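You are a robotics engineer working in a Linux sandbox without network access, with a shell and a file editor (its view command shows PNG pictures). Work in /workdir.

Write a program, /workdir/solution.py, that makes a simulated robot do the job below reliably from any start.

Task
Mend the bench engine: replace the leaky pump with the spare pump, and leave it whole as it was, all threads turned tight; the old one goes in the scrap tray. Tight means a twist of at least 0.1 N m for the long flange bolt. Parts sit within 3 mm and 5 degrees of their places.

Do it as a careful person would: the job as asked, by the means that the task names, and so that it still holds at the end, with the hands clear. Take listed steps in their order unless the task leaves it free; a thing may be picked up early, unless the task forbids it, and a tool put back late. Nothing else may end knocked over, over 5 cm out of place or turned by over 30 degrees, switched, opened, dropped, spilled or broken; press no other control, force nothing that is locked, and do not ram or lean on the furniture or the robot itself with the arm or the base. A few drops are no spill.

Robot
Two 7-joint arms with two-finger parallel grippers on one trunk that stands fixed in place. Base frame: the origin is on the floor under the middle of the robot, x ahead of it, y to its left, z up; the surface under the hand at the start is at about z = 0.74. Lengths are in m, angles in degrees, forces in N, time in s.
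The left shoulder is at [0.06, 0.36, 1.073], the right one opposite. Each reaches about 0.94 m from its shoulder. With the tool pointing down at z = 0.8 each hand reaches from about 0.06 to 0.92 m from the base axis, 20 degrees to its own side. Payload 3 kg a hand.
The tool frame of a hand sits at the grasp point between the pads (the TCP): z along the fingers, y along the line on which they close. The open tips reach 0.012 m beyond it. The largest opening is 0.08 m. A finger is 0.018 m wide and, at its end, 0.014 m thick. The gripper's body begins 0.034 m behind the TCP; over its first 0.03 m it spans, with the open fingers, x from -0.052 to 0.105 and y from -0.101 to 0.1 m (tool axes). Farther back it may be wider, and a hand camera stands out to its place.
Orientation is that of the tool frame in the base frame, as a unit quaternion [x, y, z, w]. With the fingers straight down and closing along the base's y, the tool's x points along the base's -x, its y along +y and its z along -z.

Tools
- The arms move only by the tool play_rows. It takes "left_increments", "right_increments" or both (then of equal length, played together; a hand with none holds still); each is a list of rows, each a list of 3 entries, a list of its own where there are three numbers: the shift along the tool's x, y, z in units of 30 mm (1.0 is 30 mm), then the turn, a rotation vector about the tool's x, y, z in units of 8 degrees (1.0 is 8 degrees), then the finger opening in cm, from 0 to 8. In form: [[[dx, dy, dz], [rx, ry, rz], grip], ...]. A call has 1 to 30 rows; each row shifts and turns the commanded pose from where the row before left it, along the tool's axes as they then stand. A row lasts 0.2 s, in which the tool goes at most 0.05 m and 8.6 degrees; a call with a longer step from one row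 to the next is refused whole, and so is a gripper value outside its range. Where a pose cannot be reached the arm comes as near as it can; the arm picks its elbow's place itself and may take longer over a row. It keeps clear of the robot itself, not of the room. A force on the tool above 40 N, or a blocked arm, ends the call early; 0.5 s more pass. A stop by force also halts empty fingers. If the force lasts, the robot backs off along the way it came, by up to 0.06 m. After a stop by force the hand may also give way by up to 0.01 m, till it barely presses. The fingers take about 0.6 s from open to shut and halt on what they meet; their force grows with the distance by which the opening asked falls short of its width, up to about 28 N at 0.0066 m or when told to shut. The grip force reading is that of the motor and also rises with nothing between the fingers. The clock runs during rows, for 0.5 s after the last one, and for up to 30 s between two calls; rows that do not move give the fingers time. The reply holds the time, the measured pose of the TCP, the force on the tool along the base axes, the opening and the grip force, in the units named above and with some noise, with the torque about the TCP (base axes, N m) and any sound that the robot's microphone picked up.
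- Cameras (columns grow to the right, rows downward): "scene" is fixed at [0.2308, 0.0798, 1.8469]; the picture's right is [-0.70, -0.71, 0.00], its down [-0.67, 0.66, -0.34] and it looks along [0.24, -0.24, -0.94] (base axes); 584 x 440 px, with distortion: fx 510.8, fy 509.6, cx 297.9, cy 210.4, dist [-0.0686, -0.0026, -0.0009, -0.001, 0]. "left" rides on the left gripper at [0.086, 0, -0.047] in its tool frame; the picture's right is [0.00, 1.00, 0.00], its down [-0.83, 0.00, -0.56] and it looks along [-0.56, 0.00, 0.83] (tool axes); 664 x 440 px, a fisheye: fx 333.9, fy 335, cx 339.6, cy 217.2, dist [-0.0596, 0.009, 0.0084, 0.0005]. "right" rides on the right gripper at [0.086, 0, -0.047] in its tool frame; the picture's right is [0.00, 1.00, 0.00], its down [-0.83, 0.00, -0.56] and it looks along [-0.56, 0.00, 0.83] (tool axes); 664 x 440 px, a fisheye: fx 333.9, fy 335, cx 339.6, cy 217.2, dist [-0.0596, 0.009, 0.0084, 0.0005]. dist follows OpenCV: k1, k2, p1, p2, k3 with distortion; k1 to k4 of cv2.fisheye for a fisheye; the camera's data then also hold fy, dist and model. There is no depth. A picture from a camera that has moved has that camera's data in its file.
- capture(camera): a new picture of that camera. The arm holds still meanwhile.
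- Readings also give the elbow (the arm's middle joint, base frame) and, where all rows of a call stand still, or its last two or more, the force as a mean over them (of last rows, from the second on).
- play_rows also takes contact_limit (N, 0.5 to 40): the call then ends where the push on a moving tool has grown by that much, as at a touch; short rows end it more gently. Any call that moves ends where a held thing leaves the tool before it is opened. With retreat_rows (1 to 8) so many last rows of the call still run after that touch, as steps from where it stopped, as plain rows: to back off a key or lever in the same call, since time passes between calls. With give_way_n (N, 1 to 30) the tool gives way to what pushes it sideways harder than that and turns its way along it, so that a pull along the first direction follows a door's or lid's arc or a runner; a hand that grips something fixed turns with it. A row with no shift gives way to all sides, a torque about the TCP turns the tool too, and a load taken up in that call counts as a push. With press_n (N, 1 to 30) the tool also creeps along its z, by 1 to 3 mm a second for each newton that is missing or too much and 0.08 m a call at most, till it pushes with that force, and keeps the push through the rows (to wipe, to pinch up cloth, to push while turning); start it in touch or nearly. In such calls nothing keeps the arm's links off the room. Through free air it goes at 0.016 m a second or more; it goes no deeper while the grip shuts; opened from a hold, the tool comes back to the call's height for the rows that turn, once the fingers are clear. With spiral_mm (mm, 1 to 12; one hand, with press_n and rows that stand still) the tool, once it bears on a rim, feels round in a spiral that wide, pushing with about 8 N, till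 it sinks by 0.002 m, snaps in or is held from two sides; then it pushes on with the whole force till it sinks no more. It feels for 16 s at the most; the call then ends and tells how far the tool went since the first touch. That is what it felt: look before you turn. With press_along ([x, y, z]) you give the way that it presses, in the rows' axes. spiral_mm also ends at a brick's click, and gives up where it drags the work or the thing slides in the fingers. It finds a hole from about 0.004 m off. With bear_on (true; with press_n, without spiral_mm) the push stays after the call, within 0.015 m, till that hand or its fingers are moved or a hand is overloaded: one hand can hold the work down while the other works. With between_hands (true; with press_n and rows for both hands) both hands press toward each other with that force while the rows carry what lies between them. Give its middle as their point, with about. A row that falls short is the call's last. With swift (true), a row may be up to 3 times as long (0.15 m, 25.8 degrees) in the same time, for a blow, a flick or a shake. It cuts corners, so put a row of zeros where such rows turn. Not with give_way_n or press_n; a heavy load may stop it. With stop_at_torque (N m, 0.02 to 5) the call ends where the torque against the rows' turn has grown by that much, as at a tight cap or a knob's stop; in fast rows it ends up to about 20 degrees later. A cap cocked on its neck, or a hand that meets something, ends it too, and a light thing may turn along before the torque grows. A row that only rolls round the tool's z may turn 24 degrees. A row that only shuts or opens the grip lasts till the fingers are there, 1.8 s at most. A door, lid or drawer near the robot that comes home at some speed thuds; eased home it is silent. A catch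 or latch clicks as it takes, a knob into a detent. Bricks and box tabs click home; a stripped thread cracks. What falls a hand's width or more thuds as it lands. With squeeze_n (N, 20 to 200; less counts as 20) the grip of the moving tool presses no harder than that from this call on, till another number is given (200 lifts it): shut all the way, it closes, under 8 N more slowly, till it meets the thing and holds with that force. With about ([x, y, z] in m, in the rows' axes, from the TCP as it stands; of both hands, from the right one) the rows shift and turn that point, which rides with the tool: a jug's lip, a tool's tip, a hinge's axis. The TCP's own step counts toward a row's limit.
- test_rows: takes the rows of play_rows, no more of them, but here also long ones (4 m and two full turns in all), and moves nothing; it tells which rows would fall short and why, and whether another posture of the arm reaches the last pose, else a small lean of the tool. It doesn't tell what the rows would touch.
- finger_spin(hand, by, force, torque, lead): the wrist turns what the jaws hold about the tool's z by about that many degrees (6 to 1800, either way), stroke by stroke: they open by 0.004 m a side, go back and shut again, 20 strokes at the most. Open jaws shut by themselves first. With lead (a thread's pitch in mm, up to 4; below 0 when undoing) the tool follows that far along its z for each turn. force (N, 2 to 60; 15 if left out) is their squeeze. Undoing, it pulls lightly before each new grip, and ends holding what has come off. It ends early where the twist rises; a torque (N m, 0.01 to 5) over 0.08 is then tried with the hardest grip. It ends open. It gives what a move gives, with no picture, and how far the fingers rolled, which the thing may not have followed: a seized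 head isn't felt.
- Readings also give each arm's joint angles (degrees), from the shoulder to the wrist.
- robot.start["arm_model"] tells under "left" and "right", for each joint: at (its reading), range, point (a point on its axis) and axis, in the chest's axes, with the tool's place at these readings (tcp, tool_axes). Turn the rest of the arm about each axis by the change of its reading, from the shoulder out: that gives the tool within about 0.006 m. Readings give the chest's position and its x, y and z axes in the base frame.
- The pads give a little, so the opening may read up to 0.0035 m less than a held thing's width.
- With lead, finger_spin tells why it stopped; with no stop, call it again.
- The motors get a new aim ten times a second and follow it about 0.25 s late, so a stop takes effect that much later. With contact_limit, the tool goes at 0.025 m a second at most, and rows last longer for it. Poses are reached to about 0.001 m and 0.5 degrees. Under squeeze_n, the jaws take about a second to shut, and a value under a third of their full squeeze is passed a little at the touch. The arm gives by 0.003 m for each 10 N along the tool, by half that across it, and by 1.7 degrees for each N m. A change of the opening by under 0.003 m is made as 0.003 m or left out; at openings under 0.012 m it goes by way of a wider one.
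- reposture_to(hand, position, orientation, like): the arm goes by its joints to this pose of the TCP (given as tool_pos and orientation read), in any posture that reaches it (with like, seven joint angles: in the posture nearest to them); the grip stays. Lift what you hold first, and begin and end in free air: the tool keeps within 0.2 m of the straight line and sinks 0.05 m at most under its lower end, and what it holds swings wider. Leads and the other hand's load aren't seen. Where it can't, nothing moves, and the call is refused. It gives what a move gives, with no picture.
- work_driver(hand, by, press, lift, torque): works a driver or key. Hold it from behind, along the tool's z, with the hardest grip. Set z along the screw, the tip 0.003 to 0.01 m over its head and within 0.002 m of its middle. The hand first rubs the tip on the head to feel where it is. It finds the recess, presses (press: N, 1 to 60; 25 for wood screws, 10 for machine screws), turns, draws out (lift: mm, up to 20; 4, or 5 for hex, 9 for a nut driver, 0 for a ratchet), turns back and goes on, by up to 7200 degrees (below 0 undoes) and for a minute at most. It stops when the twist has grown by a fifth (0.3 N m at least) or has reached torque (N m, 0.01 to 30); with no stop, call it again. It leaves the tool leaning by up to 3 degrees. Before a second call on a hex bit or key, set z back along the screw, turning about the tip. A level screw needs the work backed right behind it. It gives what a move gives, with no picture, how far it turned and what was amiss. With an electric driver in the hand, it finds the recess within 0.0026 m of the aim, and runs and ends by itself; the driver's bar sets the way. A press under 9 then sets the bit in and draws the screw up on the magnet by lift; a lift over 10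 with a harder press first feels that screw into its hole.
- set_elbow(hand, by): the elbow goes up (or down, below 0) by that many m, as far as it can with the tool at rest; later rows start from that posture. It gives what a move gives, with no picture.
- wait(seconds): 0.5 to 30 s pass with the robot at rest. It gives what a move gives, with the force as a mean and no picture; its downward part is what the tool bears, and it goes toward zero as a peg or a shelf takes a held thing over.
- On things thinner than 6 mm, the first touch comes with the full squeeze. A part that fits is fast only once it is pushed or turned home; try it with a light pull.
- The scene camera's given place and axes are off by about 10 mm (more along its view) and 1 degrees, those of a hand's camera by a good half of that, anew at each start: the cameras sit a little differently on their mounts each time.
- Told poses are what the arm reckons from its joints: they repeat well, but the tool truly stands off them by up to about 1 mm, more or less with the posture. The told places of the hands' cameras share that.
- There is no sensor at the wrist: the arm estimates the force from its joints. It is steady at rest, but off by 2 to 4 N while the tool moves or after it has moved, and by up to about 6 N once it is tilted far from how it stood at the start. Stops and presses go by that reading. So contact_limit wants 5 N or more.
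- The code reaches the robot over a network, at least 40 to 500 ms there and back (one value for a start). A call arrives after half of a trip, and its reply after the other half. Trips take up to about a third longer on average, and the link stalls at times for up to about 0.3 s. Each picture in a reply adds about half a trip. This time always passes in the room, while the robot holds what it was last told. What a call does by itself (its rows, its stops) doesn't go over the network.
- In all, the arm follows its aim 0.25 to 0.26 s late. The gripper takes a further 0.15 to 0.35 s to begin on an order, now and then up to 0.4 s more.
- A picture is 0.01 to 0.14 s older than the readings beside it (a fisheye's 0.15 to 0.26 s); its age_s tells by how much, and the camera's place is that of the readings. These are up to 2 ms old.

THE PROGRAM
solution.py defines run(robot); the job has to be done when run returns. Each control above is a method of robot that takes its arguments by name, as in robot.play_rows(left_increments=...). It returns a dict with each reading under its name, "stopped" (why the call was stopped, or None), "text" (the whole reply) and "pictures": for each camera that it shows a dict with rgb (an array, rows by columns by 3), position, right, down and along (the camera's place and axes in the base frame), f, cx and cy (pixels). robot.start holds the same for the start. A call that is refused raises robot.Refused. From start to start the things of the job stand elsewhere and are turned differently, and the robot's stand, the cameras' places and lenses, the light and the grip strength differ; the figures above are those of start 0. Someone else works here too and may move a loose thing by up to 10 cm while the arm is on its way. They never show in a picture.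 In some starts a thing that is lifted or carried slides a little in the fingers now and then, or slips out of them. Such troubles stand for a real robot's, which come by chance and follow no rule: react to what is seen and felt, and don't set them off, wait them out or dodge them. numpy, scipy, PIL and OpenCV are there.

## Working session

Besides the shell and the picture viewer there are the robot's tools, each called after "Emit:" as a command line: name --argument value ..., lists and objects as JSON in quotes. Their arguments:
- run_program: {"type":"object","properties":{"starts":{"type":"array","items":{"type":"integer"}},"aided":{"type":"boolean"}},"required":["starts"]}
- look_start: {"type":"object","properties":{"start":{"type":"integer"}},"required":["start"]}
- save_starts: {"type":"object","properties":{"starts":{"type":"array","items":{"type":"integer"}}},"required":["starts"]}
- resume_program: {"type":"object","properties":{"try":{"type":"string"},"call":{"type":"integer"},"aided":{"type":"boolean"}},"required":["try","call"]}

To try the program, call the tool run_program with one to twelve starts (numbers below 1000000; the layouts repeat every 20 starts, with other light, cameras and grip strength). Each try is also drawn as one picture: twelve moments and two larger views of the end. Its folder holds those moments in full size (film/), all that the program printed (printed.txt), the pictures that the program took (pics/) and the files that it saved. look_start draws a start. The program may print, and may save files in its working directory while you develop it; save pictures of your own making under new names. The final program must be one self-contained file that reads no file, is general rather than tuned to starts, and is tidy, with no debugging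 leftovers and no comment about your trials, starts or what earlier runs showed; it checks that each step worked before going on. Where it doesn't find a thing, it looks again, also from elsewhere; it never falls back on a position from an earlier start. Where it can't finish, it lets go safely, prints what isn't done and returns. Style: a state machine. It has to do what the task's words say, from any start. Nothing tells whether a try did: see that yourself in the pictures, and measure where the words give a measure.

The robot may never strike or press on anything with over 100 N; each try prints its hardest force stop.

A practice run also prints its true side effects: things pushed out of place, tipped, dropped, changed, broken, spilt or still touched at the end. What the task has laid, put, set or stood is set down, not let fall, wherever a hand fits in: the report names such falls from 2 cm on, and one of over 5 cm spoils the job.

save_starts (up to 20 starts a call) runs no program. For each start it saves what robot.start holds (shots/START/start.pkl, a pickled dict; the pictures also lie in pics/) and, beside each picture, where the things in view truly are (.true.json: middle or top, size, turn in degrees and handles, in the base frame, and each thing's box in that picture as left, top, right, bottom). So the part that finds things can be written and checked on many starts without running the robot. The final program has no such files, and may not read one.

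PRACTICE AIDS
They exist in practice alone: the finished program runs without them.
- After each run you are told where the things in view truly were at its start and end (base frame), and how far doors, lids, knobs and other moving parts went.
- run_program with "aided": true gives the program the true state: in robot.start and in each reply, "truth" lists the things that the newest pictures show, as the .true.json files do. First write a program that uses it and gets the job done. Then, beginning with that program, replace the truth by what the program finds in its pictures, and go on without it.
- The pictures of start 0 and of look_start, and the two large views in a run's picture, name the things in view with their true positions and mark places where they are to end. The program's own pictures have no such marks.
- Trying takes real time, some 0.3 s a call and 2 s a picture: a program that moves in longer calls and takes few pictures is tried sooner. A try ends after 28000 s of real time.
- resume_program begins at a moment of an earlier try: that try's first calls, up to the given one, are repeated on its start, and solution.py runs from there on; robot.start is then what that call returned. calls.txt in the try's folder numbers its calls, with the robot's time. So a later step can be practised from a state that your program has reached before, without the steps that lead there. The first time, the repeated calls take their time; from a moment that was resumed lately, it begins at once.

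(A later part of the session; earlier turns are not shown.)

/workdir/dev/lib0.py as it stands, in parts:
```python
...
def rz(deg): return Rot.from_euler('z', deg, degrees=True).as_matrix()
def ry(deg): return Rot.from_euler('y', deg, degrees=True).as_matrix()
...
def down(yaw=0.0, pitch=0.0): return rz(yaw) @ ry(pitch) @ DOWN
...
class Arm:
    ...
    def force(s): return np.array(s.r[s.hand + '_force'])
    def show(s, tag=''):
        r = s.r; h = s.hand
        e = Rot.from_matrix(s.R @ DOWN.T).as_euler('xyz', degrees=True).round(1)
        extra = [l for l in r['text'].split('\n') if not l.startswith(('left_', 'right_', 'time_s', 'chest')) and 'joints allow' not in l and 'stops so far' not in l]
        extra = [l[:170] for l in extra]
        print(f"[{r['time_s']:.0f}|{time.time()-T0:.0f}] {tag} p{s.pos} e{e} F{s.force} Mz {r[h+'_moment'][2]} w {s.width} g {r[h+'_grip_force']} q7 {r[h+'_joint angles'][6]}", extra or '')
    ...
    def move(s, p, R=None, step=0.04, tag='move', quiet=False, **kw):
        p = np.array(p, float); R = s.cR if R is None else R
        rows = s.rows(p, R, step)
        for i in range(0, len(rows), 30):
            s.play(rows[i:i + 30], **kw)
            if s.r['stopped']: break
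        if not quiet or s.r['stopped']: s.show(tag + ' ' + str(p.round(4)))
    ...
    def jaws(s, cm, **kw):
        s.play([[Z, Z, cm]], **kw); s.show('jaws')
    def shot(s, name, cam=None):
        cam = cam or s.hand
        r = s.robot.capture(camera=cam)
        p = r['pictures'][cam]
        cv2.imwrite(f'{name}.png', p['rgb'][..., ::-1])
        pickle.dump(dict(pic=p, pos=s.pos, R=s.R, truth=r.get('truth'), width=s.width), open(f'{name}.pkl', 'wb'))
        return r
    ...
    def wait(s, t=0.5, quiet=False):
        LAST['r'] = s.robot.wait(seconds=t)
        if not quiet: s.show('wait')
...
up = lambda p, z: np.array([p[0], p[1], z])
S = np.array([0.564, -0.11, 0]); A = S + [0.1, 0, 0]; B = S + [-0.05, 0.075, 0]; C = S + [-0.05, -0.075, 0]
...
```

View /tmp/m.png

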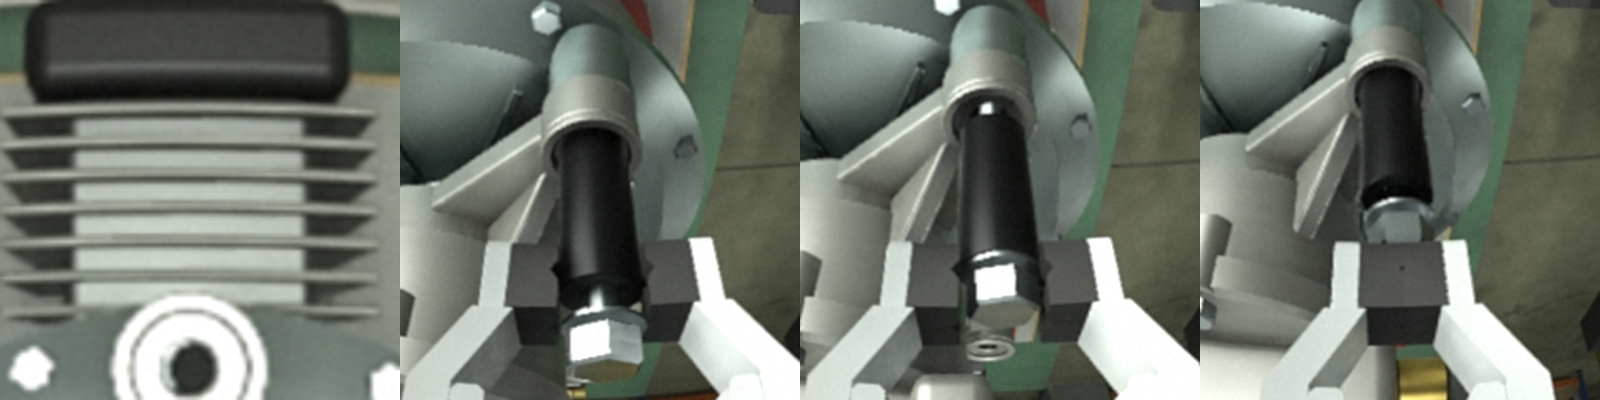

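```bash
cd /workdir/dev; cat > e12.py <<'EOF'
CAM = np.array([0.086, 0, -0.047])
def view(R, name, target, yaw, pitch, dist, lean=0):
    Rr = down(yaw, pitch)
    d = rz(yaw) @ ry(pitch + lean) @ np.array([0.5636, 0, -0.826])
    R.move(np.array(target) - d * dist - Rr @ CAM, Rr, quiet=True)
    if 'reach' in R.r['text']: R.show(name)
    R.wait(quiet=True); return R.shot(name)
def get(tr, name):
    for o in tr:
        if o['name'] == name: return o
def axis(o):
    a = np.radians(o['yaw'] + 90); return np.array([o['centre'][0] - 0.016 * np.cos(a), o['centre'][1] - 0.016 * np.sin(a), 0])
def run(robot):
    R = Arm(robot, 'right'); L = Arm(robot, 'left')
    tr = robot.start['truth']; S = axis(get(tr, 'leaky pump')); sp = get(tr, 'spare pump'); print('spare0', sp['centre'], sp['yaw'])
    L.move([0.42, max(0.4, S[1] + 0.40), 1.2], down(), quiet=True); L.shot('left')
    view(R, 'v0', up(S, 1.02), 0, 0, 0.20, 10)
    view(R, 'v1', up(S, 1.02), 90, 20, 0.20, -10)
    view(R, 'v2', up(S, 1.02), 180, 0, 0.14, 10)
    view(R, 'v3', up(S, 1.02), 90, -15, 0.16, 15)
    r = view(R, 'v4', up(S + [-0.084, -0.215, 0], 0.792), 0, 0, 0.32, 15)
    sp = get(r['truth'], 'spare pump') or sp; print('spare1', sp['centre'], sp['yaw'])
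    u = (sp['yaw'] + 90 + 10) % 360 - 10
    flip = u > 170
    yaw = u - 180 if flip else u
    P = axis(sp)
    r = view(R, 'v5', up(P, 0.865), yaw, 0, 0.2, 10); sp = get(r['truth'], 'spare pump'); print('spare2', sp['centre'], sp['yaw']); P = axis(sp)
    R.grip = 7
    R.move(up(P, 0.90), down(yaw), quiet=True)
    r = R.shot('v6'); sp2 = get(r['truth'], 'spare pump'); print('spare3', sp2['centre'], sp2['yaw'])
    if np.linalg.norm(axis(sp2) - P) > 0.003: return
    R.move(up(P, 0.847), step=0.01, quiet=True); R.jaws(0)
    def rel(tag):
        o = get(R.shot(tag)['truth'], 'spare pump')
        if o: print(tag, f"t {R.r['time_s']:.0f}", (R.R.T @ (np.array(o['centre']) - R.pos)).round(3), 'yaw', o['yaw'], 'tilt', o['tilt'], 'w', R.width, 'Fz', R.force[2], 'g', R.r['right_grip_force'])
    R.move(up(P, 0.9), step=0.01, quiet=True); rel('w0')
    R.move(up(P, 1.06), step=0.02, quiet=True)
    R.move(up(P + [0, -0.05, 0], 1.06), down(90), step=0.02, quiet=True)
    R.move(up(P, 1.06), down(yaw), step=0.02, quiet=True); rel('w1')
    R.move(up(P, 0.87), step=0.02, quiet=True); rel('w2')
EOF
cat lib0.py e12.py > ../solution.py
```

```text
(no output)
```

Emit:
run_program --starts '[1,2,3,4,5,7,9,11,13,14,15,17]' --aided true

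```text
start 1: the program ran to its end; ended at 43 s after 32 calls; force stops 0; side effects: swap pump is still touched; picture: runs/014_start1/film.png
truly, at the start (base frame, m): spare pump middle [0.601, -0.208, 0.808], turned -54.0 degrees; spacer middle [0.464, 0.215, 0.945], turned -90.0 degrees; spacer middle [0.464, 0.065, 0.945], turned -90.0 degrees; spacer middle [0.614, 0.14, 0.945], turned -90.0 degrees; long flange bolt middle [0.464, 0.215, 0.939], turned -90.0 degrees; long flange bolt middle [0.464, 0.065, 0.939], turned -90.0 degrees; long flange bolt middle [0.614, 0.14, 0.939], turned -90.0 degrees; leaky pump middle [0.53, 0.14, 0.963], turned -90.0 degrees; swap scrap top [0.555, 0.425, 0.756], turned -90.0 degrees; bench engine middle [0.56, 0.14, 0.846], turned -90.0 degrees; scrap tray middle [0.555, 0.425, 0.767], turned -90.0 degrees
truly, at the end (base frame, m): spare pump middle [0.601, -0.208, 0.831], turned -54.0 degrees; spacer middle [0.464, 0.215, 0.945], turned -90.0 degrees; spacer middle [0.464, 0.065, 0.945], turned -90.0 degrees; spacer middle [0.614, 0.14, 0.945], turned -90.0 degrees; long flange bolt middle [0.464, 0.215, 0.939], turned -90.0 degrees; long flange bolt middle [0.614, 0.14, 0.939], turned -90.0 degrees; leaky pump middle [0.53, 0.14, 0.963], turned -90.0 degrees; swap scrap top [0.555, 0.425, 0.756], turned -90.0 degrees; bench engine middle [0.56, 0.14, 0.846], turned -90.0 degrees; engine board middle [0.555, 0.14, 0.766], turned -90.0 degrees
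spare0 [0.601, -0.208, 0.808] -54.0
spare1 [0.601, -0.208, 0.808] -54.0
spare2 [0.601, -0.208, 0.808] -54.0
spare3 [0.601, -0.208, 0.808] -54.0
[32|50] jaws p[ 0.5883 -0.2173  0.8469] e[ 0.   0.  35.7] F[-0.7 -0.7  0.5] Mz 0.0 w 0.0439 g 21.7 q7 -16.1 
w0 t 33 [-0.016 -0.     0.039] yaw -54.0 tilt 0 w 0.0439 Fz -19.5 g 22.1
w1 t 40 [-0.016  0.     0.038] yaw -53.0 tilt 0 w 0.0439 Fz -18.3 g 22.1
w2 t 43 [-0.016  0.     0.039] yaw -54.0 tilt 0 w 0.0439 Fz -18.1 g 22.1

start 2: the program ran to its end; ended at 58 s after 32 calls; force stops 0; side effects: swap pump is still touched; picture: runs/014_start2/film.png
truly, at the start (base frame, m): spare pump middle [0.513, -0.338, 0.808], turned 148.0 degrees; spacer middle [0.464, 0.115, 0.945], turned -90.0 degrees; spacer middle [0.464, -0.035, 0.945], turned -90.0 degrees; spacer middle [0.614, 0.04, 0.945], turned -90.0 degrees; long flange bolt middle [0.464, 0.115, 0.939], turned -90.0 degrees; long flange bolt middle [0.464, -0.035, 0.939], turned -90.0 degrees; long flange bolt middle [0.614, 0.04, 0.939], turned -90.0 degrees; leaky pump middle [0.53, 0.04, 0.963], turned -90.0 degrees; swap scrap top [0.555, 0.325, 0.756], turned -90.0 degrees; bench engine middle [0.56, 0.04, 0.846], turned -90.0 degrees
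truly, at the end (base frame, m): spare pump middle [0.512, -0.337, 0.83], turned 148.0 degrees; spacer middle [0.464, 0.115, 0.945], turned -90.0 degrees; spacer middle [0.464, -0.035, 0.945], turned -90.0 degrees; spacer middle [0.614, 0.04, 0.945], turned -90.0 degrees; long flange bolt middle [0.464, 0.115, 0.939], turned -90.0 degrees; long flange bolt middle [0.464, -0.035, 0.939], turned -90.0 degrees; long flange bolt middle [0.614, 0.04, 0.939], turned -90.0 degrees; leaky pump middle [0.53, 0.04, 0.963], turned -90.0 degrees; swap scrap top [0.555, 0.325, 0.756], turned -90.0 degrees; bench engine middle [0.56, 0.04, 0.846], turned -90.0 degrees; engine board middle [0.555, 0.04, 0.766], turned -90.0 degrees
spare0 [0.513, -0.338, 0.808] 148.0
spare1 [0.513, -0.338, 0.808] 148.0
spare2 [0.513, -0.338, 0.808] 148.0
spare3 [0.513, -0.338, 0.808] 148.0
[43|48] jaws p[ 0.5214 -0.3248  0.8481] e[-0.1  0.2 58. ] F[ 1.8 -1.6  1.5] Mz 0.04 w 0.044 g 41.9 q7 -50.1 
w0 t 45 [0.016 0.001 0.04 ] yaw 148.0 tilt 0 w 0.044 Fz -20.9 g 42.4
w1 t 53 [0.016 0.    0.04 ] yaw 148.0 tilt 0 w 0.044 Fz -19.2 g 42.0
w2 t 57 [0.016 0.001 0.04 ] yaw 148.0 tilt 0 w 0.044 Fz -16.2 g 41.9

start 3: the program ran to its end; ended at 46 s after 32 calls; force stops 0; side effects: swap pump is still touched; picture: runs/014_start3/film.png
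truly, at the start (base frame, m): spare pump middle [0.613, -0.451, 0.808], turned -150.0 degrees; spacer middle [0.514, 0.015, 0.945], turned -90.0 degrees; spacer middle [0.514, -0.135, 0.945], turned -90.0 degrees; spacer middle [0.664, -0.06, 0.945], turned -90.0 degrees; long flange bolt middle [0.514, 0.015, 0.939], turned -90.0 degrees; long flange bolt middle [0.514, -0.135, 0.939], turned -90.0 degrees; long flange bolt middle [0.664, -0.06, 0.939], turned -90.0 degrees; leaky pump middle [0.58, -0.06, 0.963], turned -90.0 degrees; swap scrap top [0.605, 0.225, 0.756], turned -90.0 degrees; bench engine middle [0.61, -0.06, 0.846], turned -90.0 degrees
truly, at the end (base frame, m): spare pump middle [0.613, -0.451, 0.831], turned -150.0 degrees; spacer middle [0.514, 0.015, 0.945], turned -90.0 degrees; spacer middle [0.514, -0.135, 0.945], turned -90.0 degrees; spacer middle [0.664, -0.06, 0.945], turned -90.0 degrees; long flange bolt middle [0.514, 0.015, 0.939], turned -90.0 degrees; long flange bolt middle [0.664, -0.06, 0.939], turned -90.0 degrees; leaky pump middle [0.58, -0.06, 0.963], turned -90.0 degrees; swap scrap top [0.605, 0.225, 0.756], turned -90.0 degrees; bench engine middle [0.61, -0.06, 0.846], turned -90.0 degrees; engine board middle [0.605, -0.06, 0.766], turned -90.0 degrees
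spare0 [0.613, -0.451, 0.808] -150.0
spare1 [0.613, -0.451, 0.808] -150.0
spare2 [0.613, -0.451, 0.808] -150.0
spare3 [0.613, -0.451, 0.808] -150.0
[35|44] jaws p[ 0.6046 -0.4379  0.8471] e[  0.1   0.2 119.6] F[-0.8  0.9  0.4] Mz 0.18 w 0.044 g 42.9 q7 -126.3 
w0 t 37 [ 0.016 -0.001  0.039] yaw -150.0 tilt 0 w 0.044 Fz -20.7 g 42.4
w1 t 42 [ 0.016 -0.001  0.04 ] yaw -150.0 tilt 0 w 0.044 Fz -17.3 g 42.8
w2 t 45 [ 0.016 -0.001  0.039] yaw -150.0 tilt 0 w 0.044 Fz -16.9 g 42.3

start 4: the program ran to its end; ended at 46 s after 32 calls; force stops 0; side effects: swap pump is still touched; picture: runs/014_start4/film.png
truly, at the start (base frame, m): spare pump middle [0.479, -0.327, 0.808], turned 136.0 degrees; spacer middle [0.464, 0.065, 0.945], turned -90.0 degrees; spacer middle [0.464, -0.085, 0.945], turned -90.0 degrees; spacer middle [0.614, -0.01, 0.945], turned -90.0 degrees; long flange bolt middle [0.464, 0.065, 0.939], turned -90.0 degrees; long flange bolt middle [0.464, -0.085, 0.939], turned -90.0 degrees; long flange bolt middle [0.614, -0.01, 0.939], turned -90.0 degrees; leaky pump middle [0.53, -0.01, 0.963], turned -90.0 degrees; swap scrap top [0.555, 0.275, 0.756], turned -90.0 degrees
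truly, at the end (base frame, m): spare pump middle [0.478, -0.327, 0.832], turned 136.0 degrees; spacer middle [0.464, 0.065, 0.945], turned -90.0 degrees; spacer middle [0.614, -0.01, 0.945], turned -90.0 degrees; long flange bolt middle [0.464, 0.065, 0.939], turned -90.0 degrees; long flange bolt middle [0.614, -0.01, 0.939], turned -90.0 degrees; leaky pump middle [0.53, -0.01, 0.963], turned -90.0 degrees; swap scrap top [0.555, 0.275, 0.756], turned -90.0 degrees; bench engine middle [0.56, -0.01, 0.846], turned -90.0 degrees; engine board middle [0.555, -0.01, 0.766], turned -90.0 degrees
spare0 [0.479, -0.327, 0.808] 136.0
spare1 [0.479, -0.327, 0.808] 136.0
spare2 [0.479, -0.327, 0.808] 136.0
spare3 [0.479, -0.327, 0.808] 136.0
[34|43] jaws p[ 0.4904 -0.3157  0.8464] e[-0.2 -0.1 46.3] F[-2.  -0.2  5.7] Mz 0.23 w 0.044 g 44.1 q7 -37.5 
w0 t 36 [0.016 0.    0.038] yaw 136.0 tilt 0 w 0.044 Fz -18.9 g 43.5
w1 t 43 [ 0.015 -0.     0.038] yaw 137.0 tilt 0 w 0.044 Fz -16.9 g 43.4
w2 t 46 [0.016 0.001 0.038] yaw 136.0 tilt 0 w 0.044 Fz -17.8 g 43.8

start 5: the program ran to its end; ended at 50 s after 32 calls; force stops 0; side effects: swap pump is still touched; picture: runs/014_start5/film.png
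truly, at the start (base frame, m): spare pump middle [0.537, -0.47, 0.808], turned -6.0 degrees; spacer middle [0.464, -0.085, 0.945], turned -90.0 degrees; spacer middle [0.464, -0.235, 0.945], turned -90.0 degrees; spacer middle [0.614, -0.16, 0.945], turned -90.0 degrees; long flange bolt middle [0.464, -0.085, 0.939], turned -90.0 degrees; long flange bolt middle [0.464, -0.235, 0.939], turned -90.0 degrees; long flange bolt middle [0.614, -0.16, 0.939], turned -90.0 degrees; leaky pump middle [0.53, -0.16, 0.963], turned -90.0 degrees; swap scrap top [0.555, 0.125, 0.756], turned -90.0 degrees
truly, at the end (base frame, m): spare pump middle [0.537, -0.47, 0.831], turned -6.0 degrees; spacer middle [0.464, -0.085, 0.945], turned -90.0 degrees; spacer middle [0.464, -0.235, 0.945], turned -90.0 degrees; spacer middle [0.614, -0.16, 0.945], turned -90.0 degrees; long flange bolt middle [0.464, -0.085, 0.939], turned -90.0 degrees; long flange bolt middle [0.464, -0.235, 0.939], turned -90.0 degrees; long flange bolt middle [0.614, -0.16, 0.939], turned -90.0 degrees; leaky pump middle [0.53, -0.16, 0.963], turned -90.0 degrees; swap scrap top [0.555, 0.125, 0.756], turned -90.0 degrees; bench engine middle [0.56, -0.16, 0.846], turned -90.0 degrees; engine board middle [0.555, -0.16, 0.766], turned -90.0 degrees
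spare0 [0.537, -0.47, 0.808] -6.0
spare1 [0.537, -0.47, 0.808] -6.0
spare2 [0.537, -0.47, 0.808] -6.0
spare3 [0.537, -0.47, 0.808] -6.0
[38|47] jaws p[ 0.5356 -0.4861  0.8468] e[ 0.1 -0.1 83.8] F[ 0.2 -0.4  2.1] Mz -0.45 w 0.0441 g 34.1 q7 -101.0 
w0 t 40 [-0.016 -0.     0.039] yaw -6.0 tilt 0 w 0.044 Fz -19.3 g 33.8
w1 t 46 [-0.016 -0.     0.039] yaw -6.0 tilt 0 w 0.044 Fz -18.4 g 33.2
w2 t 49 [-0.016  0.     0.039] yaw -6.0 tilt 0 w 0.044 Fz -15.9 g 33.1

start 7: the program ran to its end; ended at 50 s after 32 calls; force stops 2, the hardest at 40 N; side effects: swap pump is still touched; picture: runs/014_start7/film.png
truly, at the start (base frame, m): spare pump middle [0.629, -0.504, 0.808], turned 55.0 degrees; spacer middle [0.564, -0.085, 0.945], turned -90.0 degrees; spacer middle [0.564, -0.235, 0.945], turned -90.0 degrees; spacer middle [0.714, -0.16, 0.945], turned -90.0 degrees; long flange bolt middle [0.564, -0.085, 0.939], turned -90.0 degrees; long flange bolt middle [0.564, -0.235, 0.939], turned -90.0 degrees; long flange bolt middle [0.714, -0.16, 0.939], turned -90.0 degrees; leaky pump middle [0.63, -0.16, 0.963], turned -90.0 degrees; swap scrap top [0.655, 0.125, 0.756], turned -90.0 degrees; bench engine middle [0.66, -0.16, 0.846], turned -90.0 degrees
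truly, at the end (base frame, m): spare pump middle [0.628, -0.504, 0.808], turned 55.0 degrees; spacer middle [0.564, -0.085, 0.945], turned -90.0 degrees; spacer middle [0.564, -0.235, 0.945], turned -90.0 degrees; spacer middle [0.714, -0.16, 0.945], turned -90.0 degrees; long flange bolt middle [0.564, -0.085, 0.939], turned -90.0 degrees; long flange bolt middle [0.564, -0.235, 0.939], turned -90.0 degrees; long flange bolt middle [0.714, -0.16, 0.939], turned -90.0 degrees; leaky pump middle [0.63, -0.16, 0.963], turned -90.0 degrees; swap scrap top [0.655, 0.125, 0.756], turned -90.0 degrees; folded orange t-shirt middle [0.743, -0.571, 0.57], turned -179.0 degrees; folded orange t-shirt middle [0.749, -0.565, 0.551], turned 179.0 degrees; bench engine middle [0.66, -0.16, 0.846], turned -90.0 degrees; mat middle [0.745, -0.48, 0.535], turned -180.0 degrees; engine board middle [0.655, -0.16, 0.766], turned -90.0 degrees; dish middle [0.66, -0.285, 0.561], turned -180.0 degrees
spare0 [0.629, -0.504, 0.808] 55.0
spare1 [0.629, -0.504, 0.808] 55.0
spare2 [0.629, -0.504, 0.808] 55.0
spare3 [0.629, -0.504, 0.808] 55.0
[37|54] jaws p[ 0.6422 -0.5135  0.8473] e[  0.    0.  145.1] F[-0.7 -1.4  0.3] Mz -0.03 w 0.044 g 27.7 q7 -159.9 
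[39|59] move [ 0.6421 -0.5132  0.9   ] p[ 0.6425 -0.5131  0.8634] e[ -0.    0.1 145.2] F[-0.3 -1.1  0.5] Mz 0.1 w 0.0468 g 0.1 q7 -159.8 ['stopped in row 4 (right hand): the force on the tool passed its limit at 40 N (the readings are from after the stop); the commanded pose is now the measured one']
w0 t 39 [-0.017  0.001  0.055] yaw 55.0 tilt 0 w 0.0468 Fz 0.5 g 0.1
w1 t 47 [-0.016  0.001  0.252] yaw 55.0 tilt 0 w 0.0 Fz 0.5 g 20.0
[50|72] move [ 0.6421 -0.5132  0.87  ] p[ 0.6418 -0.5129  0.8777] e[  0.    0.3 145. ] F[ 0.7 -0.2  0.7] Mz 0.04 w 0.0099 g 0.1 q7 -159.0 ['stopped in row 10 (right hand): the force on the tool passed its limit at 40 N (the readings are from after the stop); the commanded pose is now the measured one']
w2 t 50 [-0.017  0.001  0.07 ] yaw 55.0 tilt 0 w 0.0099 Fz 0.7 g 0.1

start 9: the program ran to its end; ended at 52 s after 32 calls; force stops 0; side effects: swap pump is still touched; picture: runs/014_start9/film.png
truly, at the start (base frame, m): spare pump middle [0.545, -0.259, 0.808], turned 165.0 degrees; spacer middle [0.414, 0.165, 0.945], turned -90.0 degrees; spacer middle [0.414, 0.015, 0.945], turned -90.0 degrees; spacer middle [0.564, 0.09, 0.945], turned -90.0 degrees; long flange bolt middle [0.414, 0.165, 0.939], turned -90.0 degrees; long flange bolt middle [0.414, 0.015, 0.939], turned -90.0 degrees; long flange bolt middle [0.564, 0.09, 0.939], turned -90.0 degrees; leaky pump middle [0.48, 0.09, 0.963], turned -90.0 degrees; swap scrap top [0.505, 0.375, 0.756], turned -90.0 degrees; bench engine middle [0.51, 0.09, 0.846], turned -90.0 degrees; scrap tray middle [0.505, 0.375, 0.767], turned -90.0 degrees
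truly, at the end (base frame, m): spare pump middle [0.544, -0.26, 0.831], turned 165.0 degrees; spacer middle [0.414, 0.165, 0.945], turned -90.0 degrees; spacer middle [0.414, 0.015, 0.945], turned -90.0 degrees; spacer middle [0.564, 0.09, 0.945], turned -90.0 degrees; long flange bolt middle [0.414, 0.165, 0.939], turned -90.0 degrees; long flange bolt middle [0.414, 0.015, 0.939], turned -90.0 degrees; long flange bolt middle [0.564, 0.09, 0.939], turned -90.0 degrees; leaky pump middle [0.48, 0.09, 0.963], turned -90.0 degrees; swap scrap top [0.505, 0.375, 0.756], turned -90.0 degrees; mat middle [0.595, -0.23, 0.535], turned -180.0 degrees; bench engine middle [0.51, 0.09, 0.846], turned -90.0 degrees; engine board middle [0.505, 0.09, 0.766], turned -90.0 degrees
spare0 [0.545, -0.259, 0.808] 165.0
spare1 [0.545, -0.259, 0.808] 165.0
spare2 [0.545, -0.259, 0.808] 165.0
spare3 [0.545, -0.259, 0.808] 165.0
[39|59] jaws p[ 0.5498 -0.2438  0.8466] e[-0.2 -0.  75. ] F[ 1.7 -1.1  2.4] Mz 0.53 w 0.044 g 36.0 q7 -59.4 
w0 t 42 [0.016 0.    0.038] yaw 165.0 tilt 0 w 0.044 Fz -18.3 g 35.9
w1 t 48 [ 0.016 -0.     0.039] yaw 165.0 tilt 0 w 0.044 Fz -16.1 g 35.9
w2 t 51 [0.017 0.001 0.039] yaw 165.0 tilt 0 w 0.044 Fz -17.2 g 35.8

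start 11: the program ran to its end; ended at 42 s after 32 calls; force stops 0; side effects: swap pump is still touched; picture: runs/014_start11/film.png
truly, at the start (base frame, m): spare pump middle [0.515, -0.292, 0.808], turned -143.0 degrees; spacer middle [0.414, 0.065, 0.945], turned -90.0 degrees; spacer middle [0.414, -0.085, 0.945], turned -90.0 degrees; spacer middle [0.564, -0.01, 0.945], turned -90.0 degrees; long flange bolt middle [0.414, 0.065, 0.939], turned -90.0 degrees; long flange bolt middle [0.414, -0.085, 0.939], turned -90.0 degrees; long flange bolt middle [0.564, -0.01, 0.939], turned -90.0 degrees; leaky pump middle [0.48, -0.01, 0.963], turned -90.0 degrees; swap scrap top [0.505, 0.275, 0.756], turned -90.0 degrees; bench engine middle [0.51, -0.01, 0.846], turned -90.0 degrees; pump change leaflet middle [0.809, -0.029, 0.873], turned -85.0 degrees
truly, at the end (base frame, m): spare pump middle [0.515, -0.292, 0.83], turned -143.0 degrees; spacer middle [0.414, 0.065, 0.945], turned -90.0 degrees; spacer middle [0.414, -0.085, 0.945], turned -90.0 degrees; spacer middle [0.564, -0.01, 0.945], turned -90.0 degrees; long flange bolt middle [0.414, 0.065, 0.939], turned -90.0 degrees; long flange bolt middle [0.414, -0.085, 0.939], turned -90.0 degrees; long flange bolt middle [0.564, -0.01, 0.939], turned -90.0 degrees; leaky pump middle [0.48, -0.01, 0.963], turned -90.0 degrees; swap scrap top [0.505, 0.275, 0.756], turned -90.0 degrees; bench engine middle [0.51, -0.01, 0.846], turned -90.0 degrees; engine board middle [0.505, -0.01, 0.766], turned -90.0 degrees; pump change leaflet middle [0.809, -0.029, 0.873], turned -85.0 degrees
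spare0 [0.515, -0.292, 0.808] -143.0
spare1 [0.515, -0.292, 0.808] -143.0
spare2 [0.515, -0.292, 0.808] -143.0
spare3 [0.515, -0.292, 0.808] -143.0
[32|52] jaws p[ 0.5053 -0.279   0.8477] e[  0.2  -0.1 126.9] F[-0.8 -0.5 -1.5] Mz 0.04 w 0.0439 g 29.9 q7 -118.5 
w0 t 34 [0.016 0.    0.04 ] yaw -143.0 tilt 0 w 0.0439 Fz -19.0 g 30.1
w1 t 39 [ 0.017 -0.     0.039] yaw -143.0 tilt 0 w 0.0439 Fz -20.2 g 29.7
w2 t 42 [0.016 0.    0.04 ] yaw -143.0 tilt 0 w 0.0439 Fz -18.9 g 29.9

start 13: the program ran to its end; ended at 62 s after 32 calls; force stops 0; side effects: swap pump is still touched; picture: runs/014_start13/film.png
truly, at the start (base frame, m): spare pump middle [0.554, -0.476, 0.808], turned -88.0 degrees; spacer middle [0.364, -0.085, 0.945], turned -90.0 degrees; spacer middle [0.364, -0.235, 0.945], turned -90.0 degrees; spacer middle [0.514, -0.16, 0.945], turned -90.0 degrees; long flange bolt middle [0.364, -0.085, 0.939], turned -90.0 degrees; long flange bolt middle [0.364, -0.235, 0.939], turned -90.0 degrees; long flange bolt middle [0.514, -0.16, 0.939], turned -90.0 degrees; leaky pump middle [0.43, -0.16, 0.963], turned -90.0 degrees; swap scrap top [0.455, 0.125, 0.756], turned -90.0 degrees; bench engine middle [0.46, -0.16, 0.846], turned -90.0 degrees; scrap tray middle [0.455, 0.125, 0.767], turned -90.0 degrees; pump change leaflet middle [0.737, -0.074, 0.873], turned -88.0 degrees; engine board middle [0.455, -0.16, 0.766], turned -90.0 degrees
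truly, at the end (base frame, m): spare pump middle [0.554, -0.474, 0.83], turned -88.0 degrees; spacer middle [0.364, -0.085, 0.945], turned -90.0 degrees; spacer middle [0.364, -0.235, 0.945], turned -90.0 degrees; spacer middle [0.514, -0.16, 0.945], turned -90.0 degrees; long flange bolt middle [0.364, -0.085, 0.939], turned -90.0 degrees; long flange bolt middle [0.364, -0.235, 0.939], turned -90.0 degrees; long flange bolt middle [0.514, -0.16, 0.939], turned -90.0 degrees; leaky pump middle [0.43, -0.16, 0.963], turned -90.0 degrees; swap scrap top [0.455, 0.125, 0.756], turned -90.0 degrees; bench engine middle [0.46, -0.16, 0.846], turned -90.0 degrees; engine board middle [0.455, -0.16, 0.766], turned -90.0 degrees; orange t-shirt middle [0.967, -0.533, 0.786], its own corners (two of the hem, then the upper outer ends) [[0.868, -0.49, 0.742], [0.9, -0.509, 0.741], [0.87, -0.573, 0.77], [0.87, -0.559, 0.744]], the middle of its top edge [1.025, -0.555, 0.819], 12% lying open; pump change leaflet middle [0.737, -0.074, 0.873], turned -88.0 degrees
spare0 [0.554, -0.476, 0.808] -88.0
spare1 [0.554, -0.476, 0.808] -88.0
spare2 [0.554, -0.476, 0.808] -88.0
spare3 [0.554, -0.476, 0.808] -88.0
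[44|51] jaws p[ 0.5379 -0.4781  0.8471] e[-0.  -0.1  1.9] F[ 1.1 -1.5 -0.5] Mz 0.0 w 0.044 g 22.8 q7 -14.8 
w0 t 46 [-0.016  0.001  0.039] yaw -88.0 tilt 0 w 0.044 Fz -19.3 g 23.1
w1 t 57 [-0.016  0.001  0.039] yaw -87.0 tilt 0 w 0.044 Fz -17.5 g 22.5
w2 t 61 [-0.016  0.002  0.04 ] yaw -88.0 tilt 0 w 0.044 Fz -16.5 g 23.2

start 14: the program ran to its end; ended at 49 s after 32 calls; force stops 0; side effects: swap pump is still touched; picture: runs/014_start14/film.png
truly, at the start (base frame, m): spare pump middle [0.503, -0.225, 0.808], turned -99.0 degrees; spacer middle [0.414, 0.165, 0.945], turned -90.0 degrees; spacer middle [0.414, 0.015, 0.945], turned -90.0 degrees; spacer middle [0.564, 0.09, 0.945], turned -90.0 degrees; long flange bolt middle [0.414, 0.165, 0.939], turned -90.0 degrees; long flange bolt middle [0.414, 0.015, 0.939], turned -90.0 degrees; long flange bolt middle [0.564, 0.09, 0.939], turned -90.0 degrees; leaky pump middle [0.48, 0.09, 0.963], turned -90.0 degrees; swap scrap top [0.505, 0.375, 0.756], turned -90.0 degrees; bench engine middle [0.51, 0.09, 0.846], turned -90.0 degrees; scrap tray middle [0.505, 0.375, 0.767], turned -90.0 degrees; pump change leaflet middle [0.819, 0.056, 0.873], turned -92.0 degrees; engine board middle [0.505, 0.09, 0.766], turned -90.0 degrees
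truly, at the end (base frame, m): spare pump middle [0.503, -0.225, 0.832], turned -99.0 degrees; spacer middle [0.414, 0.165, 0.945], turned -90.0 degrees; spacer middle [0.414, 0.015, 0.945], turned -90.0 degrees; spacer middle [0.564, 0.09, 0.945], turned -90.0 degrees; long flange bolt middle [0.414, 0.165, 0.939], turned -90.0 degrees; long flange bolt middle [0.564, 0.09, 0.939], turned -90.0 degrees; leaky pump middle [0.48, 0.09, 0.963], turned -90.0 degrees; swap scrap top [0.505, 0.375, 0.756], turned -90.0 degrees; bench engine middle [0.51, 0.09, 0.846], turned -90.0 degrees; engine board middle [0.505, 0.09, 0.766], turned -90.0 degrees; pump change leaflet middle [0.819, 0.056, 0.873], turned -92.0 degrees
spare0 [0.503, -0.225, 0.808] -99.0
spare1 [0.503, -0.225, 0.808] -99.0
spare2 [0.503, -0.225, 0.808] -99.0
spare3 [0.503, -0.225, 0.808] -99.0
[34|42] jaws p[ 0.4867 -0.2229  0.8468] e[ 0.   0.  -9.3] F[-1.8  2.6  0.7] Mz -0.25 w 0.044 g 41.4 q7 32.8 
w0 t 36 [-0.016  0.     0.038] yaw -99.0 tilt 0 w 0.044 Fz -17.7 g 40.6
w1 t 46 [-0.017 -0.     0.038] yaw -99.0 tilt 0 w 0.044 Fz -17.8 g 40.4
w2 t 49 [-0.016  0.     0.039] yaw -99.0 tilt 0 w 0.044 Fz -17.0 g 40.8

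start 15: the program ran to its end; ended at 45 s after 32 calls; force stops 0; side effects: swap pump is still touched; picture: runs/014_start15/film.png
truly, at the start (base frame, m): spare pump middle [0.553, -0.325, 0.808], turned -100.0 degrees; spacer middle [0.464, 0.015, 0.945], turned -90.0 degrees; spacer middle [0.464, -0.135, 0.945], turned -90.0 degrees; spacer middle [0.614, -0.06, 0.945], turned -90.0 degrees; long flange bolt middle [0.464, 0.015, 0.939], turned -90.0 degrees; long flange bolt middle [0.464, -0.135, 0.939], turned -90.0 degrees; long flange bolt middle [0.614, -0.06, 0.939], turned -90.0 degrees; leaky pump middle [0.53, -0.06, 0.963], turned -90.0 degrees; swap scrap top [0.555, 0.225, 0.756], turned -90.0 degrees; bench engine middle [0.56, -0.06, 0.846], turned -90.0 degrees; scrap tray middle [0.555, 0.225, 0.767], turned -90.0 degrees
truly, at the end (base frame, m): spare pump middle [0.553, -0.324, 0.831], turned -99.0 degrees; spacer middle [0.464, 0.015, 0.945], turned -90.0 degrees; spacer middle [0.464, -0.135, 0.945], turned -90.0 degrees; spacer middle [0.614, -0.06, 0.945], turned -90.0 degrees; long flange bolt middle [0.464, 0.015, 0.939], turned -90.0 degrees; long flange bolt middle [0.614, -0.06, 0.939], turned -90.0 degrees; leaky pump middle [0.53, -0.06, 0.963], turned -90.0 degrees; swap scrap top [0.555, 0.225, 0.756], turned -90.0 degrees; bench engine middle [0.56, -0.06, 0.846], turned -90.0 degrees; engine board middle [0.555, -0.06, 0.766], turned -90.0 degrees; pump change leaflet middle [0.881, -0.044, 0.873], turned -97.0 degrees
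spare0 [0.553, -0.325, 0.808] -100.0
spare1 [0.553, -0.325, 0.808] -100.0
spare2 [0.553, -0.325, 0.808] -100.0
spare3 [0.553, -0.325, 0.808] -100.0
[31|41] jaws p[ 0.5378 -0.3222  0.8471] e[ -0.1  -0.  -10.3] F[0.8 0.3 0.2] Mz -0.46 w 0.044 g 44.1 q7 21.3 
w0 t 33 [-0.015  0.001  0.039] yaw -100.0 tilt 0 w 0.044 Fz -19.5 g 44.0
w1 t 42 [-0.015  0.001  0.039] yaw -99.0 tilt 0 w 0.044 Fz -19.1 g 43.7
w2 t 45 [-0.015  0.001  0.039] yaw -99.0 tilt 0 w 0.044 Fz -18.1 g 43.1

start 17: the program ran to its end; ended at 51 s after 32 calls; force stops 0; side effects: swap pump is still touched; picture: runs/014_start17/film.png
truly, at the start (base frame, m): spare pump middle [0.602, -0.389, 0.808], turned 20.0 degrees; spacer middle [0.564, 0.015, 0.945], turned -90.0 degrees; spacer middle [0.564, -0.135, 0.945], turned -90.0 degrees; spacer middle [0.714, -0.06, 0.945], turned -90.0 degrees; long flange bolt middle [0.564, 0.015, 0.939], turned -90.0 degrees; long flange bolt middle [0.564, -0.135, 0.939], turned -90.0 degrees; long flange bolt middle [0.714, -0.06, 0.939], turned -90.0 degrees; leaky pump middle [0.63, -0.06, 0.963], turned -90.0 degrees; swap scrap top [0.655, 0.225, 0.756], turned -90.0 degrees; bench engine middle [0.66, -0.06, 0.846], turned -90.0 degrees; scrap tray middle [0.655, 0.225, 0.767], turned -90.0 degrees
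truly, at the end (base frame, m): spare pump middle [0.602, -0.39, 0.83], turned 20.0 degrees; spacer middle [0.564, 0.015, 0.945], turned -90.0 degrees; spacer middle [0.564, -0.135, 0.945], turned -90.0 degrees; spacer middle [0.714, -0.06, 0.945], turned -90.0 degrees; long flange bolt middle [0.564, 0.015, 0.939], turned -90.0 degrees; long flange bolt middle [0.714, -0.06, 0.939], turned -90.0 degrees; leaky pump middle [0.63, -0.06, 0.963], turned -90.0 degrees; swap scrap top [0.655, 0.225, 0.756], turned -90.0 degrees; bench engine middle [0.66, -0.06, 0.846], turned -90.0 degrees; engine board middle [0.655, -0.06, 0.766], turned -90.0 degrees
spare0 [0.602, -0.389, 0.808] 20.0
spare1 [0.602, -0.389, 0.808] 20.0
spare2 [0.602, -0.389, 0.808] 20.0
spare3 [0.602, -0.389, 0.808] 20.0
[39|51] jaws p[ 0.6074 -0.4039  0.8472] e[  0.1  -0.1 110.1] F[ 1.   0.5 -1. ] Mz -0.16 w 0.0441 g 26.3 q7 -111.1 
w0 t 41 [-0.016 -0.     0.04 ] yaw 20.0 tilt 0 w 0.0441 Fz -18.6 g 25.9
w1 t 47 [-0.016 -0.     0.039] yaw 20.0 tilt 0 w 0.0441 Fz -17.7 g 25.5
w2 t 50 [-0.015  0.     0.04 ] yaw 20.0 tilt 0 w 0.0441 Fz -17.7 g 25.8
```

```bash
cd /workdir/runs; ls -l --time-style=full-iso 014*/printed.txt | awk '{print $7,$9}' | sort
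```

```text
08:03:09.386909453 014_start15/printed.txt
08:03:12.694877609 014_start14/printed.txt
08:03:14.099838634 014_start17/printed.txt
08:03:23.511546136 014_start13/printed.txt
08:03:44.398549275 014_start11/printed.txt
08:03:47.569160843 014_start1/printed.txt
08:03:58.058517095 014_start9/printed.txt
08:04:01.272157684 014_start7/printed.txt
08:04:22.480381093 014_start3/printed.txt
08:04:27.341155530 014_start5/printed.txt
08:04:31.813515839 014_start4/printed.txt
08:04:35.700731619 014_start2/printed.txt
```

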